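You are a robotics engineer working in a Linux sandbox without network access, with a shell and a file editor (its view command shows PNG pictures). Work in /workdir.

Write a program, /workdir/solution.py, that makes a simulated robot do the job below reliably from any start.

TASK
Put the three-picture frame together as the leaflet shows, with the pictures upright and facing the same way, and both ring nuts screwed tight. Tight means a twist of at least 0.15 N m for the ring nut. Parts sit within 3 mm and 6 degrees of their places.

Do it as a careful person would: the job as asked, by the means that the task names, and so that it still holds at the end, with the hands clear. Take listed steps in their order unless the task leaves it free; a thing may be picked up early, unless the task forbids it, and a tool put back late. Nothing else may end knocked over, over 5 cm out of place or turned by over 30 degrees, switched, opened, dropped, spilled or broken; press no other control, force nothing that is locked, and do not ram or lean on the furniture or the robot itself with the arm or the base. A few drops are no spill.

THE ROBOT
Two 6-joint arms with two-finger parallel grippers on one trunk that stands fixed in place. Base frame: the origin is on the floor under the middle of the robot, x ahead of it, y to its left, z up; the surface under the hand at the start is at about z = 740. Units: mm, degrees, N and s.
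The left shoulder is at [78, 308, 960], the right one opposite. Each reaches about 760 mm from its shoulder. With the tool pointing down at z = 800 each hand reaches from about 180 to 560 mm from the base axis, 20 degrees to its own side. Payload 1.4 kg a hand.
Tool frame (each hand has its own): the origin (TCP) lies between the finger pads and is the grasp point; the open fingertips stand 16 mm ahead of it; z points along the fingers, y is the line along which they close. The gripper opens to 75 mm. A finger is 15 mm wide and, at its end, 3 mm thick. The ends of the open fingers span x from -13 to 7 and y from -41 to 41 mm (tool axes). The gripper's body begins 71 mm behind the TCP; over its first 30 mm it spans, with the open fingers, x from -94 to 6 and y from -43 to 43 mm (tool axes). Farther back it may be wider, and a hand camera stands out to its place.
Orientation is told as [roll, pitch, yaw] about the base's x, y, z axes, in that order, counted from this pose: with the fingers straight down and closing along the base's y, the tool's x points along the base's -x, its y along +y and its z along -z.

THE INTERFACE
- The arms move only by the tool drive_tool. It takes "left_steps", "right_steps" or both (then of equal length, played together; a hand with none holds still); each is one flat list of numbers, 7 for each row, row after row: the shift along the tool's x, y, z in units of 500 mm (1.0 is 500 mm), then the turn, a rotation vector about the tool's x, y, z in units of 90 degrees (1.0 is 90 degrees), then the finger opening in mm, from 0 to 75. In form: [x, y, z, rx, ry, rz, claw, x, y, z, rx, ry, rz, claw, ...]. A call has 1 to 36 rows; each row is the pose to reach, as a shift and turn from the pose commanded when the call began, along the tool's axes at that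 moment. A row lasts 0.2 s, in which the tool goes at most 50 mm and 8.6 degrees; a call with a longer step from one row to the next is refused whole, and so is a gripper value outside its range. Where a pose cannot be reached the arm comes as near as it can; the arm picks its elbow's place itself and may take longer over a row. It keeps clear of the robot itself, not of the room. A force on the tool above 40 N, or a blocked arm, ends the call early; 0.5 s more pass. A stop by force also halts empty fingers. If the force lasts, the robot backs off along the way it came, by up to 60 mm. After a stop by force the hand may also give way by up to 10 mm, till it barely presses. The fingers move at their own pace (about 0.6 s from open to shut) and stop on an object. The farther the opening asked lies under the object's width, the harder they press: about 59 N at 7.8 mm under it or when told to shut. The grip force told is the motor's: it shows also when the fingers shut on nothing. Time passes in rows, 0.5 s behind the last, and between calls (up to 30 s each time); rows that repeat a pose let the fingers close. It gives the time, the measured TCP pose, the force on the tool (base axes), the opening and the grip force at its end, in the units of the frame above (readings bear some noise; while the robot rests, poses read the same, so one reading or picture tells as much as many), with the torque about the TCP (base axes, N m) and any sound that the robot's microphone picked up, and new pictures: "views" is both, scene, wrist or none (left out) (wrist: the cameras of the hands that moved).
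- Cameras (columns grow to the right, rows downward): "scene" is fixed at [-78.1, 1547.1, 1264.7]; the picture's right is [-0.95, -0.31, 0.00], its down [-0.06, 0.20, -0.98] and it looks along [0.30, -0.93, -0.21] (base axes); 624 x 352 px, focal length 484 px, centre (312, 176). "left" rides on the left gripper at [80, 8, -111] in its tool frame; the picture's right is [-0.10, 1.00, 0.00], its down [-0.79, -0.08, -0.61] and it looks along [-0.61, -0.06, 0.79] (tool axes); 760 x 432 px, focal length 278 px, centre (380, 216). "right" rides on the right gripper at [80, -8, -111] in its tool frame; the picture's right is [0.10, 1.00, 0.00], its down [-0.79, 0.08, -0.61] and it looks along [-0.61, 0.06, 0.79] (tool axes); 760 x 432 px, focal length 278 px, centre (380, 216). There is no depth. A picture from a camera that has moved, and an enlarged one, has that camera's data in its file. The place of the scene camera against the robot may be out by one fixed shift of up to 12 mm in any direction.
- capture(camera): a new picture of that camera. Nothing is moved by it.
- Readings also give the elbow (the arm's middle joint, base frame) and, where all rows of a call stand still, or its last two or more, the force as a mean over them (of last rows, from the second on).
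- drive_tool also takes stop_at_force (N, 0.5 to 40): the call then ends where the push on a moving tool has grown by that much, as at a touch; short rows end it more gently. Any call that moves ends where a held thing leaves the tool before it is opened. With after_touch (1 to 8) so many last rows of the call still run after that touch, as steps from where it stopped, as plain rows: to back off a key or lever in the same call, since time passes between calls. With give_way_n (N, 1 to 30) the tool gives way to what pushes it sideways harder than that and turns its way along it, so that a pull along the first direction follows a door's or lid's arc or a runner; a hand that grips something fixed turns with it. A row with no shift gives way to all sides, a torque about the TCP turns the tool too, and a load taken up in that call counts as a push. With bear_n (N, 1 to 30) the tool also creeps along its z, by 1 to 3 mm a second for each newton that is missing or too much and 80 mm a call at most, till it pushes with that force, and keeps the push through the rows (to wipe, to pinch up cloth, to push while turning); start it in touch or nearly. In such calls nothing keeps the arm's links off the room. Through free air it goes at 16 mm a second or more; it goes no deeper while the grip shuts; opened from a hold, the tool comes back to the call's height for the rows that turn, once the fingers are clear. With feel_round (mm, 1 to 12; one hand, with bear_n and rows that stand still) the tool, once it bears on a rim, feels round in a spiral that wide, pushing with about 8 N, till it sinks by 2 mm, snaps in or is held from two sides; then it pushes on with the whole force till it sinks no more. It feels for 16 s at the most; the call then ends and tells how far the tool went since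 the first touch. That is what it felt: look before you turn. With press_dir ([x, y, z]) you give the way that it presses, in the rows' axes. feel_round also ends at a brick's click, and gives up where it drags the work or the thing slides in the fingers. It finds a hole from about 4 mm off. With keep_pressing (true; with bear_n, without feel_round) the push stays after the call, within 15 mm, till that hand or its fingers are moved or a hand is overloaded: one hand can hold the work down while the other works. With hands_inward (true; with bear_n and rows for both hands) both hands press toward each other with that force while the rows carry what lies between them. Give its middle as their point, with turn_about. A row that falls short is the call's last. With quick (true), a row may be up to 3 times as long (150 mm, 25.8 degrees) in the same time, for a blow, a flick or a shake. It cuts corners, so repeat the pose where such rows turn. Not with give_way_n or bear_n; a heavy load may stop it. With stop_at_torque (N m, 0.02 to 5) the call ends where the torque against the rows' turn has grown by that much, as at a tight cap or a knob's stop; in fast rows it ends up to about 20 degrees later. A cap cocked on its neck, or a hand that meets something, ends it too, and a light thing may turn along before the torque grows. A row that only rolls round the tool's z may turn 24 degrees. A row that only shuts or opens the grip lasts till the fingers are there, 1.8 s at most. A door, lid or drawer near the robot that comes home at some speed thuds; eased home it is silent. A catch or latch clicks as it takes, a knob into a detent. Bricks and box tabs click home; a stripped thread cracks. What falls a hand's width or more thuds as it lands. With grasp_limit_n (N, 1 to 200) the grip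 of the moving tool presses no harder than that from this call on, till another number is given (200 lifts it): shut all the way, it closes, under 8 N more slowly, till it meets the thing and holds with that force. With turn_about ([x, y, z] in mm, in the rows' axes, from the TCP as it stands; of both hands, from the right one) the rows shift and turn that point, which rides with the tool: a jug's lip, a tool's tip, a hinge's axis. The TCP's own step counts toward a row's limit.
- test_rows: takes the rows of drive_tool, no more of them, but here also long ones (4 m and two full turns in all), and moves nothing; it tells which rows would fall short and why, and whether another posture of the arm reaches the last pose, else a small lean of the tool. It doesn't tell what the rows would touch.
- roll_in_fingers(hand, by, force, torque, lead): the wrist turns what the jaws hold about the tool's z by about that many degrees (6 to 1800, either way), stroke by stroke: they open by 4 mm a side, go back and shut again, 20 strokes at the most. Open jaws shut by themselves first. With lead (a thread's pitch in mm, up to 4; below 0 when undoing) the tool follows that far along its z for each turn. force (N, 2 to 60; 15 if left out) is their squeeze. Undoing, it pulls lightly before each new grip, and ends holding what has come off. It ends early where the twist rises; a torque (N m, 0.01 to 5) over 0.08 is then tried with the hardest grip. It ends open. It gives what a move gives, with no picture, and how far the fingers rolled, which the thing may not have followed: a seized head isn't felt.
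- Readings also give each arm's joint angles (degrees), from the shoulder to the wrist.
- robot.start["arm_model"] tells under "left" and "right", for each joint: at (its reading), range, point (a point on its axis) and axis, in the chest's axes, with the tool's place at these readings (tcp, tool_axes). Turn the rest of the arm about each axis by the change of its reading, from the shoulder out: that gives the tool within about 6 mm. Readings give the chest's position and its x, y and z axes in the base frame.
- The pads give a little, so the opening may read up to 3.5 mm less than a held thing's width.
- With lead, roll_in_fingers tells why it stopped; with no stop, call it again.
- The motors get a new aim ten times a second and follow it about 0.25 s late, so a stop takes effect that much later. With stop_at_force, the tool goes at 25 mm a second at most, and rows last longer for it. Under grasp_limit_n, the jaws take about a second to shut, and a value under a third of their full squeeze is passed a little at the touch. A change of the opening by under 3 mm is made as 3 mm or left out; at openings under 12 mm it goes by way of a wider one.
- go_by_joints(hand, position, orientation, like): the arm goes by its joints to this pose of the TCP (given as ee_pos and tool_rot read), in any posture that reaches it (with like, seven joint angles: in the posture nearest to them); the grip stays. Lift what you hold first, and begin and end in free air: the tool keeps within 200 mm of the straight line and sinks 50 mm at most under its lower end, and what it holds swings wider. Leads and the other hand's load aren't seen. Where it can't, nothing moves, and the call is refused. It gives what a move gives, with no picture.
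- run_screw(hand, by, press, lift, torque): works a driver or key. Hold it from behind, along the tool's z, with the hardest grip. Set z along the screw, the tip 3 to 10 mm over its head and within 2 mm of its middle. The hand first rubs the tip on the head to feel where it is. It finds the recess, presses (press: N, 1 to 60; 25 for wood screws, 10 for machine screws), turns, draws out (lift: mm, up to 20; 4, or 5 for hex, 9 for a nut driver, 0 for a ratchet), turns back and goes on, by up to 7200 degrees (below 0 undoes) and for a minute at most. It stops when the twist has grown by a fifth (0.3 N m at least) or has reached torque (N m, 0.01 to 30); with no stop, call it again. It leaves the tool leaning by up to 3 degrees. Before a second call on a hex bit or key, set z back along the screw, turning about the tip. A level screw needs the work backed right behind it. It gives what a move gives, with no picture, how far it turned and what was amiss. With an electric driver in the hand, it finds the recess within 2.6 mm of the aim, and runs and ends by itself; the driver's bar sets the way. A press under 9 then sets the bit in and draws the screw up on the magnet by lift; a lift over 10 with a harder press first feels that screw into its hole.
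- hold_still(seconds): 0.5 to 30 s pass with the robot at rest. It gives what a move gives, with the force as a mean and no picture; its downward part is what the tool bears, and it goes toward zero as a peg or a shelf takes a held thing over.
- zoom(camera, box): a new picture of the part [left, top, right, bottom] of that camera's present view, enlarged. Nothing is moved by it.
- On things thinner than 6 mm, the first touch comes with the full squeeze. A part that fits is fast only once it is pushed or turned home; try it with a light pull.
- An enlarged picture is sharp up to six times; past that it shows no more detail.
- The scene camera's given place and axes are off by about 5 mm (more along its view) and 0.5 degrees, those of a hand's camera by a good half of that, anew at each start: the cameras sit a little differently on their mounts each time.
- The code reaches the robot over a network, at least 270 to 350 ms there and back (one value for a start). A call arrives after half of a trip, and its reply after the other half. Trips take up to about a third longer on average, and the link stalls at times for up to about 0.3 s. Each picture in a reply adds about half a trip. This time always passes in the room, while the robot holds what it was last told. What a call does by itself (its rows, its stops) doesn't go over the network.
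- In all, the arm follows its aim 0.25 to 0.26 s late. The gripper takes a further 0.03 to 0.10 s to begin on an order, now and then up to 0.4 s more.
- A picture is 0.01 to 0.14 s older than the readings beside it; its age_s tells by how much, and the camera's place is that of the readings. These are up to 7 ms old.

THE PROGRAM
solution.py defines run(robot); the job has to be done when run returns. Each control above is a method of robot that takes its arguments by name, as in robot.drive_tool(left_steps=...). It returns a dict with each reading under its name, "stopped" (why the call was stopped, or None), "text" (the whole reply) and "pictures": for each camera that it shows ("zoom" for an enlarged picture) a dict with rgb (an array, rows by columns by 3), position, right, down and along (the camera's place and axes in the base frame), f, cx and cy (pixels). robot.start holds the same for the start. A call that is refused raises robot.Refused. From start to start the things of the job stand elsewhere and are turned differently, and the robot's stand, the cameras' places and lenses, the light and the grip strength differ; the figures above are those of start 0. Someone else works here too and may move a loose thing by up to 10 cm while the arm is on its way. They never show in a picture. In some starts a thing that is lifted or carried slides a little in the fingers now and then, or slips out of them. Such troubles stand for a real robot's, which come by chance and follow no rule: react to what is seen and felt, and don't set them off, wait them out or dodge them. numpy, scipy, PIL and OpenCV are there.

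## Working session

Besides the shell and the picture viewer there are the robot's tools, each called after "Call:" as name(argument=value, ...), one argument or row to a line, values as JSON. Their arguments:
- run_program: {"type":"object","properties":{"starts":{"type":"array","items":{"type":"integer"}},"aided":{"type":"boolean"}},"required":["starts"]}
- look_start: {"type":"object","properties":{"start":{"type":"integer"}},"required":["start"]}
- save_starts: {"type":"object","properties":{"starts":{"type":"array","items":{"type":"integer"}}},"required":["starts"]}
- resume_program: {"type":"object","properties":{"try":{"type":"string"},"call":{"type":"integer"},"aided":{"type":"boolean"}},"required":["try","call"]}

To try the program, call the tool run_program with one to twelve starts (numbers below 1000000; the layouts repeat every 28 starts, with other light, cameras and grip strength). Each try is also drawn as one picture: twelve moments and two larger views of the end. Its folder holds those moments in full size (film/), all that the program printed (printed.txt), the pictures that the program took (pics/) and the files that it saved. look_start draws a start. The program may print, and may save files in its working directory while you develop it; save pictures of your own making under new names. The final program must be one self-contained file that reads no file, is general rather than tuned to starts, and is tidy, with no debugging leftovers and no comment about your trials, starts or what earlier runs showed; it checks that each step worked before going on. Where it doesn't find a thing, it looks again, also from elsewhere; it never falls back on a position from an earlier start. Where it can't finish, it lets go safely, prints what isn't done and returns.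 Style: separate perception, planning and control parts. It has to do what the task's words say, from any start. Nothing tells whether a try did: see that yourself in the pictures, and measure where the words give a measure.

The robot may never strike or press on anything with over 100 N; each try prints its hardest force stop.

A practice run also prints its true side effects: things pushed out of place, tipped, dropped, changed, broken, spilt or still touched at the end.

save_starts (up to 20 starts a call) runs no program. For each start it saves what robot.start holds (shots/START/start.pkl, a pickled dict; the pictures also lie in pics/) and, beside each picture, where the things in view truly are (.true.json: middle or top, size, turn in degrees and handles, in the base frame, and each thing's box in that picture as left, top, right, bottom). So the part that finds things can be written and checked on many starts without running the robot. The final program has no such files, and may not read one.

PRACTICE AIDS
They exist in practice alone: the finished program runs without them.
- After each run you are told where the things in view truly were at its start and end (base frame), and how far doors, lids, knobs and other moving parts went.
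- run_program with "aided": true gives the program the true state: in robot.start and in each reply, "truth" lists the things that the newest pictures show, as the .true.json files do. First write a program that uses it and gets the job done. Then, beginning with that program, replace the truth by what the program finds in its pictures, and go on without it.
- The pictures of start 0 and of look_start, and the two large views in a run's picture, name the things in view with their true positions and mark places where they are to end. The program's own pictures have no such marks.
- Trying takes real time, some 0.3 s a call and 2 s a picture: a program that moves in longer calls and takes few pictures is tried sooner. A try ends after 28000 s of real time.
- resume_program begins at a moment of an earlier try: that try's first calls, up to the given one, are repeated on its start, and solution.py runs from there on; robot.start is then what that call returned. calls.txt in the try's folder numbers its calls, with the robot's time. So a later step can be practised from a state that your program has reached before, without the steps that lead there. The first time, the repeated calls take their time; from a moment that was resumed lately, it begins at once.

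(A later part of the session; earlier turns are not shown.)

Call:
run_program(
  starts=[168,170,172,173,176,178,179,181,182,184],
  aided=true,
)

```text
start 168: the program ran to its end; ended at 1649 s after 857 calls; force stops 0; side effects: none; picture: runs/057_start168/film.png
truly, at the start (base frame, mm): grooved post middle [358.0, 239.0, 788.0], turned -96.0 degrees; grooved post middle [349.0, 149.0, 788.0], turned -96.0 degrees; grooved post middle [427.0, 232.0, 788.0], turned -96.0 degrees; grooved post middle [418.0, 142.0, 788.0], turned -96.0 degrees; small flower picture middle [439.0, -479.0, 780.0], turned -92.0 degrees; small elephant picture middle [339.0, -477.0, 780.0], turned -92.0 degrees; small fish picture middle [539.0, -482.0, 780.0], turned -92.0 degrees; head rail middle [442.0, -381.0, 753.0], turned -2.0 degrees; ring nut middle [597.0, 177.0, 751.0], turned -161.0 degrees; ring nut middle [535.0, 88.0, 751.0], turned -138.0 degrees; foot rail middle [465.0, -130.0, 815.0], turned -90.0 degrees; frame holder middle [465.0, -130.0, 753.0], turned -90.0 degrees; small picture tray middle [440.0, -443.0, 749.0], turned -92.0 degrees; frame post tray middle [452.0, 179.0, 748.0], turned -96.0 degrees; picture frame leaflet middle [754.0, -179.0, 873.0], turned -96.0 degrees
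truly, at the end (base frame, mm): grooved post middle [465.0, -8.0, 810.0], turned 90.0 degrees; grooved post middle [465.0, -170.0, 810.0], turned -90.0 degrees; grooved post middle [465.0, -89.0, 810.0], turned -91.0 degrees; grooved post middle [465.0, -251.0, 810.0], turned -90.0 degrees; small flower picture middle [466.0, -49.0, 812.0], turned -90.0 degrees; small elephant picture middle [465.0, -130.0, 812.0], turned -90.0 degrees; small fish picture middle [464.0, -210.0, 812.0], turned -90.0 degrees; head rail middle [465.0, -129.0, 856.0], turned 90.0 degrees; ring nut middle [466.0, 11.0, 882.0], turned 25.0 degrees; ring nut middle [464.0, -271.0, 882.0], turned 54.0 degrees; small picture tray middle [440.0, -443.0, 749.0], turned -92.0 degrees; frame post tray middle [452.0, 179.0, 748.0], turned -96.0 degrees; foot rail middle [465.0, -129.0, 815.0], turned -90.0 degrees; frame holder middle [465.0, -130.0, 753.0], turned -90.0 degrees
The frame is put together.

start 170: the program ran to its end; ended at 1772 s after 874 calls; force stops 0; side effects: none; picture: runs/057_start170/film.png
truly, at the start (base frame, mm): grooved post middle [302.0, 237.0, 788.0], turned -92.0 degrees; grooved post middle [298.0, 147.0, 788.0], turned -92.0 degrees; grooved post middle [372.0, 234.0, 788.0], turned -92.0 degrees; grooved post middle [368.0, 144.0, 788.0], turned -92.0 degrees; small flower picture middle [405.0, -495.0, 780.0], turned -84.0 degrees; small elephant picture middle [306.0, -505.0, 780.0], turned -84.0 degrees; small fish picture middle [505.0, -485.0, 780.0], turned -84.0 degrees; head rail middle [396.0, -397.0, 753.0], turned 6.0 degrees; ring nut middle [493.0, 162.0, 751.0], turned -165.0 degrees; ring nut middle [527.0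, 235.0, 751.0], turned 62.0 degrees; foot rail middle [415.0, -130.0, 815.0], turned -90.0 degrees; frame holder middle [415.0, -130.0, 753.0], turned -90.0 degrees; frame post tray middle [400.0, 183.0, 748.0], turned -92.0 degrees; small picture tray middle [402.0, -459.0, 749.0], turned -84.0 degrees
truly, at the end (base frame, mm): grooved post middle [415.0, -8.0, 810.0], turned -89.0 degrees; grooved post middle [415.0, -170.0, 810.0], turned -90.0 degrees; grooved post middle [415.0, -89.0, 810.0], turned 90.0 degrees; grooved post middle [415.0, -251.0, 810.0], turned 90.0 degrees; small flower picture middle [415.0, -48.0, 812.0], turned -90.0 degrees; small elephant picture middle [415.0, -129.0, 812.0], turned -90.0 degrees; small fish picture middle [415.0, -210.0, 812.0], turned -90.0 degrees; head rail middle [415.0, -130.0, 856.0], turned 90.0 degrees; ring nut middle [414.0, -271.0, 882.0], turned 44.0 degrees; ring nut middle [416.0, 11.0, 882.0], turned -86.0 degrees; small picture tray middle [402.0, -459.0, 749.0], turned -84.0 degrees; frame post tray middle [399.0, 183.0, 748.0], turned -92.0 degrees; foot rail middle [415.0, -130.0, 815.0], turned -90.0 degrees; frame holder middle [415.0, -130.0, 753.0], turned -90.0 degrees
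The frame is put together.

start 172: the program ran to its end; ended at 2053 s after 1138 calls; force stops 0; side effects: none; picture: runs/057_start172/film.png
truly, at the start (base frame, mm): grooved post middle [377.0, 236.0, 788.0], turned -94.0 degrees; grooved post middle [371.0, 146.0, 788.0], turned -94.0 degrees; grooved post middle [447.0, 231.0, 788.0], turned -94.0 degrees; grooved post middle [441.0, 141.0, 788.0], turned -94.0 degrees; small flower picture middle [471.0, -499.0, 780.0], turned -94.0 degrees; small elephant picture middle [371.0, -492.0, 780.0], turned -94.0 degrees; small fish picture middle [571.0, -506.0, 780.0], turned -94.0 degrees; head rail middle [478.0, -401.0, 753.0], turned -4.0 degrees; ring nut middle [572.0, 195.0, 751.0], turned -30.0 degrees; foot rail middle [515.0, -130.0, 815.0], turned -90.0 degrees; frame holder middle [515.0, -130.0, 753.0], turned -90.0 degrees; frame post tray middle [473.0, 179.0, 748.0], turned -94.0 degrees; small picture tray middle [473.0, -463.0, 749.0], turned -94.0 degrees
truly, at the end (base frame, mm): grooved post middle [516.0, -9.0, 810.0], turned -90.0 degrees; grooved post middle [515.0, -251.0, 810.0], turned -90.0 degrees; grooved post middle [516.0, -89.0, 810.0], turned -90.0 degrees; grooved post middle [515.0, -170.0, 810.0], turned -90.0 degrees; small flower picture middle [516.0, -49.0, 812.0], turned -90.0 degrees; small elephant picture middle [516.0, -130.0, 812.0], turned -90.0 degrees; small fish picture middle [515.0, -211.0, 812.0], turned -90.0 degrees; head rail middle [515.0, -130.0, 856.0], turned 90.0 degrees; ring nut middle [516.0, 11.0, 882.0], turned 11.0 degrees; ring nut middle [515.0, -271.0, 882.0], turned -41.0 degrees; small picture tray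 middle [473.0, -463.0, 749.0], turned -94.0 degrees; frame post tray middle [473.0, 178.0, 748.0], turned -94.0 degrees
Trouble: the post does not go into its socket.
The frame is put together.

start 173: the program ran to its end; ended at 1825 s after 943 calls; force stops 0; side effects: none; picture: runs/057_start173/film.png
truly, at the start (base frame, mm): grooved post middle [346.0, 339.0, 788.0], turned -96.0 degrees; grooved post middle [336.0, 250.0, 788.0], turned -96.0 degrees; grooved post middle [415.0, 332.0, 788.0], turned -96.0 degrees; grooved post middle [405.0, 242.0, 788.0], turned -96.0 degrees; small flower picture middle [446.0, -385.0, 780.0], turned -92.0 degrees; small elephant picture middle [346.0, -382.0, 780.0], turned -92.0 degrees; small fish picture middle [546.0, -388.0, 780.0], turned -92.0 degrees; head rail middle [449.0, -287.0, 753.0], turned -2.0 degrees; ring nut middle [540.0, 260.0, 751.0], turned -100.0 degrees; ring nut middle [590.0, 292.0, 754.0], turned 64.0 degrees; foot rail middle [465.0, -30.0, 815.0], turned -90.0 degrees; frame holder middle [465.0, -30.0, 753.0], turned -90.0 degrees; frame post tray middle [439.0, 279.0, 748.0], turned -96.0 degrees; small picture tray middle [448.0, -349.0, 749.0], turned -92.0 degrees
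truly, at the end (base frame, mm): grooved post middle [466.0, 92.0, 810.0], turned -90.0 degrees; grooved post middle [465.0, -70.0, 810.0], turned 90.0 degrees; grooved post middle [465.0, 11.0, 810.0], turned -90.0 degrees; grooved post middle [465.0, -151.0, 810.0], turned 90.0 degrees; small flower picture middle [465.0, 51.0, 812.0], turned -90.0 degrees; small elephant picture middle [465.0, -29.0, 812.0], turned -90.0 degrees; small fish picture middle [465.0, -111.0, 812.0], turned -90.0 degrees; head rail middle [465.0, -29.0, 856.0], turned 90.0 degrees; ring nut middle [464.0, -171.0, 882.0], turned 154.0 degrees; ring nut middle [466.0, 111.0, 882.0], turned 16.0 degrees; small picture tray middle [448.0, -349.0, 749.0], turned -92.0 degrees; frame post tray middle [439.0, 279.0, 748.0], turned -96.0 degrees
Trouble: the left arm was stopped: stopped in row 8 (left hand): the held thing left the tool; the commanded pose is now the measured one.
The frame is put together.

start 176: the program ran to its end; ended at 1776 s after 885 calls; force stops 0; side effects: none; picture: runs/057_start176/film.png
truly, at the start (base frame, mm): grooved post middle [324.0, 297.0, 788.0], turned -92.0 degrees; grooved post middle [320.0, 207.0, 788.0], turned -92.0 degrees; grooved post middle [394.0, 294.0, 788.0], turned -92.0 degrees; grooved post middle [390.0, 204.0, 788.0], turned -92.0 degrees; small flower picture middle [420.0, -431.0, 780.0], turned -92.0 degrees; small elephant picture middle [320.0, -427.0, 780.0], turned -92.0 degrees; small fish picture middle [520.0, -435.0, 780.0], turned -92.0 degrees; head rail middle [424.0, -333.0, 753.0], turned -2.0 degrees; ring nut middle [518.0, 157.0, 751.0], turned -115.0 degrees; ring nut middle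 [651.0, 279.0, 746.0], turned 24.0 degrees; foot rail middle [465.0, -80.0, 815.0], turned -90.0 degrees; frame post tray middle [422.0, 243.0, 748.0], turned -92.0 degrees; frame holder middle [465.0, -80.0, 753.0], turned -90.0 degrees; small picture tray middle [422.0, -395.0, 749.0], turned -92.0 degrees
truly, at the end (base frame, mm): grooved post middle [465.0, 41.0, 810.0], turned -89.0 degrees; grooved post middle [465.0, -120.0, 810.0], turned 90.0 degrees; grooved post middle [465.0, -40.0, 810.0], turned 90.0 degrees; grooved post middle [465.0, -201.0, 810.0], turned -90.0 degrees; small flower picture middle [465.0, 1.0, 812.0], turned -90.0 degrees; small elephant picture middle [465.0, -80.0, 812.0], turned -90.0 degrees; small fish picture middle [464.0, -161.0, 812.0], turned -90.0 degrees; head rail middle [465.0, -80.0, 856.0], turned 90.0 degrees; ring nut middle [465.0, -221.0, 882.0], turned -45.0 degrees; ring nut middle [466.0, 61.0, 882.0], turned -11.0 degrees; small picture tray middle [422.0, -395.0, 749.0], turned -92.0 degrees; frame post tray middle [422.0, 243.0, 748.0], turned -92.0 degrees
Trouble: the right arm cannot reach.
The frame is put together.

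start 178: the program ran to its end; ended at 2082 s after 1019 calls; force stops 0; side effects: none; picture: runs/057_start178/film.png
truly, at the start (base frame, mm): grooved post middle [351.0, 401.0, 788.0], turned -89.0 degrees; grooved post middle [353.0, 311.0, 788.0], turned -89.0 degrees; grooved post middle [421.0, 402.0, 788.0], turned -89.0 degrees; grooved post middle [422.0, 312.0, 788.0], turned -89.0 degrees; small flower picture middle [438.0, -348.0, 780.0], turned -87.0 degrees; small elephant picture middle [338.0, -352.0, 780.0], turned -87.0 degrees; small fish picture middle [538.0, -344.0, 780.0], turned -87.0 degrees; head rail middle [434.0, -250.0, 753.0], turned 3.0 degrees; ring nut middle [562.0, 218.0, 746.0], turned -179.0 degrees; ring nut middle [539.0, 367.0, 751.0], turned -123.0 degrees; foot rail middle [465.0, 20.0, 815.0], turned -90.0 degrees; frame holder middle [465.0, 20.0, 753.0], turned -90.0 degrees; frame post tray middle [452.0, 353.0, 748.0], turned -89.0 degrees; small picture tray middle [437.0, -312.0, 749.0], turned -87.0 degrees
truly, at the end (base frame, mm): grooved post middle [465.0, -101.0, 810.0], turned 90.0 degrees; grooved post middle [466.0, 141.0, 810.0], turned 90.0 degrees; grooved post middle [465.0, -21.0, 810.0], turned -90.0 degrees; grooved post middle [465.0, 61.0, 810.0], turned -90.0 degrees; small flower picture middle [465.0, 101.0, 812.0], turned -90.0 degrees; small elephant picture middle [465.0, 20.0, 812.0], turned -90.0 degrees; small fish picture middle [465.0, -61.0, 812.0], turned -90.0 degrees; head rail middle [465.0, 20.0, 856.0], turned 90.0 degrees; ring nut middle [466.0, 161.0, 882.0], turned 25.0 degrees; ring nut middle [464.0, -121.0, 882.0], turned -178.0 degrees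; frame post tray middle [452.0, 353.0, 748.0], turned -89.0 degrees; small picture tray middle [437.0, -312.0, 749.0], turned -87.0 degrees
Trouble: the left arm was stopped: stopped in row 9 (left hand): the held thing left the tool; the commanded pose is now the measured one.
Trouble: the left arm was stopped: stopped in row 5 (left hand): the held thing left the tool; the commanded pose is now the measured one.
The frame is put together.

start 179: the program ran to its end; ended at 1719 s after 897 calls; force stops 0; side effects: none; picture: runs/057_start179/film.png
truly, at the start (base frame, mm): grooved post middle [404.0, 319.0, 788.0], turned -89.0 degrees; grooved post middle [406.0, 229.0, 788.0], turned -89.0 degrees; grooved post middle [474.0, 321.0, 788.0], turned -89.0 degrees; grooved post middle [476.0, 231.0, 788.0], turned -89.0 degrees; small flower picture middle [479.0, -392.0, 780.0], turned -84.0 degrees; small elephant picture middle [380.0, -401.0, 780.0], turned -84.0 degrees; small fish picture middle [579.0, -382.0, 780.0], turned -84.0 degrees; head rail middle [470.0, -294.0, 753.0], turned 6.0 degrees; ring nut middle [653.0, 322.0, 752.0], turned 19.0 degrees; ring nut middle [576.0, 233.0, 763.0], turned -89.0 degrees; foot rail middle [515.0, -30.0, 815.0], turned -90.0 degrees; frame holder middle [515.0, -30.0, 753.0], turned -90.0 degrees; small picture tray middle [476.0, -356.0, 749.0], turned -84.0 degrees; frame post tray middle [505.0, 271.0, 748.0], turned -89.0 degrees
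truly, at the end (base frame, mm): grooved post middle [516.0, 92.0, 810.0], turned -90.0 degrees; grooved post middle [515.0, -151.0, 810.0], turned 90.0 degrees; grooved post middle [516.0, 10.0, 810.0], turned -90.0 degrees; grooved post middle [515.0, -70.0, 810.0], turned -90.0 degrees; small flower picture middle [516.0, 51.0, 812.0], turned -90.0 degrees; small elephant picture middle [515.0, -30.0, 812.0], turned -90.0 degrees; small fish picture middle [515.0, -111.0, 812.0], turned -90.0 degrees; head rail middle [515.0, -30.0, 856.0], turned 90.0 degrees; ring nut middle [516.0, 111.0, 882.0], turned 80.0 degrees; ring nut middle [515.0, -171.0, 882.0], turned 110.0 degrees; small picture tray middle [476.0, -356.0, 749.0], turned -84.0 degrees; frame post tray middle [505.0, 271.0, 748.0], turned -89.0 degrees
The frame is put together.

start 181: the program ran to its end; ended at 2016 s after 1065 calls; force stops 0; side effects: none; picture: runs/057_start181/film.png
truly, at the start (base frame, mm): grooved post middle [349.0, 263.0, 788.0], turned -88.0 degrees; grooved post middle [352.0, 173.0, 788.0], turned -88.0 degrees; grooved post middle [419.0, 265.0, 788.0], turned -88.0 degrees; grooved post middle [422.0, 175.0, 788.0], turned -88.0 degrees; small flower picture middle [429.0, -426.0, 780.0], turned -90.0 degrees; small elephant picture middle [329.0, -426.0, 780.0], turned -90.0 degrees; small fish picture middle [529.0, -426.0, 780.0], turned -90.0 degrees; head rail middle [429.0, -328.0, 753.0], turned 0.0 degrees; ring nut middle [527.0, 153.0, 751.0], turned -43.0 degrees; ring nut middle [537.0, 216.0, 751.0], turned 41.0 degrees; foot rail middle [465.0, -80.0, 815.0], turned -90.0 degrees; frame holder middle [465.0, -80.0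, 753.0], turned -90.0 degrees; frame post tray middle [451.0, 216.0, 748.0], turned -88.0 degrees; small picture tray middle [429.0, -390.0, 749.0], turned -90.0 degrees
truly, at the end (base frame, mm): grooved post middle [465.0, 42.0, 810.0], turned -90.0 degrees; grooved post middle [465.0, -120.0, 810.0], turned 90.0 degrees; grooved post middle [466.0, -39.0, 810.0], turned -90.0 degrees; grooved post middle [465.0, -201.0, 810.0], turned 90.0 degrees; small flower picture middle [466.0, 1.0, 812.0], turned -90.0 degrees; small elephant picture middle [466.0, -80.0, 812.0], turned -90.0 degrees; small fish picture middle [465.0, -161.0, 812.0], turned -90.0 degrees; head rail middle [465.0, -79.0, 856.0], turned 90.0 degrees; ring nut middle [466.0, 61.0, 882.0], turned 80.0 degrees; ring nut middle [465.0, -221.0, 882.0], turned -141.0 degrees; small picture tray middle [429.0, -390.0, 749.0], turned -90.0 degrees; frame post tray middle [451.0, 216.0, 748.0], turned -88.0 degrees
Trouble: the left arm was stopped: stopped in row 4 (left hand): the held thing left the tool; the commanded pose is now the measured one.
Trouble: the right arm was stopped: stopped in row 4 (right hand): the held thing left the tool; the commanded pose is now the measured one.
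The frame is put together.

start 182: the program ran to its end; ended at 2087 s after 1086 calls; force stops 0; side effects: none; picture: runs/057_start182/film.png
truly, at the start (base frame, mm): grooved post middle [346.0, 419.0, 788.0], turned -94.0 degrees; grooved post middle [339.0, 329.0, 788.0], turned -94.0 degrees; grooved post middle [416.0, 413.0, 788.0], turned -94.0 degrees; grooved post middle [409.0, 324.0, 788.0], turned -94.0 degrees; small flower picture middle [448.0, -342.0, 780.0], turned -86.0 degrees; small elephant picture middle [348.0, -350.0, 780.0], turned -86.0 degrees; small fish picture middle [548.0, -334.0, 780.0], turned -86.0 degrees; head rail middle [440.0, -244.0, 753.0], turned 4.0 degrees; ring nut middle [514.0, 356.0, 751.0], turned 161.0 degrees; ring nut middle [633.0, 201.0, 746.0], turned 7.0 degrees; frame post tray middle [442.0, 361.0, 748.0], turned -94.0 degrees; small picture tray middle [445.0, -306.0, 749.0], turned -86.0 degrees; foot rail middle [465.0, 20.0, 815.0], turned -90.0 degrees; frame holder middle [465.0, 20.0, 753.0], turned -90.0 degrees
truly, at the end (base frame, mm): grooved post middle [465.0, 61.0, 810.0], turned -90.0 degrees; grooved post middle [465.0, 142.0, 810.0], turned 90.0 degrees; grooved post middle [465.0, -20.0, 810.0], turned -90.0 degrees; grooved post middle [464.0, -101.0, 810.0], turned 90.0 degrees; small flower picture middle [465.0, 101.0, 812.0], turned -90.0 degrees; small elephant picture middle [465.0, 20.0, 812.0], turned -90.0 degrees; small fish picture middle [465.0, -60.0, 812.0], turned -90.0 degrees; head rail middle [465.0, 20.0, 856.0], turned 90.0 degrees; ring nut middle [465.0, -121.0, 882.0], turned 66.0 degrees; ring nut middle [465.0, 161.0,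 882.0], turned 123.0 degrees; frame post tray middle [442.0, 361.0, 748.0], turned -94.0 degrees; small picture tray middle [445.0, -306.0, 749.0], turned -86.0 degrees
Trouble: the left arm was stopped: stopped in row 9 (left hand): the held thing left the tool; the commanded pose is now the measured one.
Trouble: the left arm was stopped: stopped in row 8 (left hand): the held thing left the tool; the commanded pose is now the measured one.
Trouble: the right arm was stopped: stopped in row 4 (right hand): the held thing left the tool; the commanded pose is now the measured one.
Trouble: the right arm was stopped: stopped in row 4 (right hand): the held thing left the tool; the commanded pose is now the measured one.
Trouble: the left arm was stopped: stopped in row 21 (left hand): the held thing left the tool; the commanded pose is now the measured one.
The frame is put together.

start 184: the program ran to its end; ended at 3016 s after 1453 calls; force stops 0; side effects: none; picture: runs/057_start184/film.png
truly, at the start (base frame, mm): grooved post middle [343.0, 262.0, 788.0], turned -98.0 degrees; grooved post middle [330.0, 173.0, 788.0], turned -98.0 degrees; grooved post middle [412.0, 252.0, 788.0], turned -98.0 degrees; grooved post middle [399.0, 163.0, 788.0], turned -98.0 degrees; small flower picture middle [446.0, -507.0, 780.0], turned -85.0 degrees; small elephant picture middle [346.0, -516.0, 780.0], turned -85.0 degrees; small fish picture middle [545.0, -498.0, 780.0], turned -85.0 degrees; head rail middle [437.0, -409.0, 753.0], turned 5.0 degrees; ring nut middle [636.0, 195.0, 746.0], turned 2.0 degrees; ring nut middle [519.0, 127.0, 751.0], turned -53.0 degrees; small picture tray middle [442.0, -471.0, 749.0], turned -85.0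 degrees; frame post tray middle [434.0, 198.0, 748.0], turned -98.0 degrees
truly, at the end (base frame, mm): grooved post middle [466.0, -8.0, 810.0], turned -90.0 degrees; grooved post middle [465.0, -170.0, 810.0], turned -90.0 degrees; grooved post middle [465.0, -89.0, 810.0], turned -90.0 degrees; grooved post middle [465.0, -251.0, 810.0], turned -90.0 degrees; small flower picture middle [466.0, -48.0, 812.0], turned -90.0 degrees; small elephant picture middle [465.0, -129.0, 812.0], turned -90.0 degrees; small fish picture middle [465.0, -211.0, 812.0], turned -90.0 degrees; head rail middle [465.0, -130.0, 856.0], turned 90.0 degrees; ring nut middle [619.0, 280.0, 755.0], turned -7.0 degrees; ring nut middle [465.0, -271.0, 883.0], turned 74.0 degrees; small picture tray middle [442.0, -471.0, 749.0], turned -85.0 degrees; frame post tray middle [434.0, 198.0, 748.0], turned -98.0 degrees; foot rail middle [465.0, -130.0, 815.0], turned -90.0 degrees; frame holder middle [465.0, -130.0, 753.0], turned -90.0 degrees
Trouble: the right arm was stopped: stopped in row 4 (right hand): the held thing left the tool; the commanded pose is now the measured one.
Trouble: the right arm was stopped: stopped in row 1 (right hand): the held thing left the tool; the commanded pose is now the measured one.
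Trouble: the right arm was stopped: stopped in row 31 (right hand): the held thing left the tool; the commanded pose is now the measured one.
Trouble: the fingers do not get around the ring nut.
Trouble: the fingers do not get around the ring nut.
Trouble: the ring nut is not where it was.
Trouble: the ring nut is not where it was.
Trouble: no ring nut is to be seen.
Trouble: the ring nut is not where it was.
Trouble: no ring nut is to be seen.
Trouble: the ring nut is not where it was.
Trouble: no ring nut is to be seen.
Not done: putting on the left ring nut; tightening the left ring nut; tightening the right ring nut.
```

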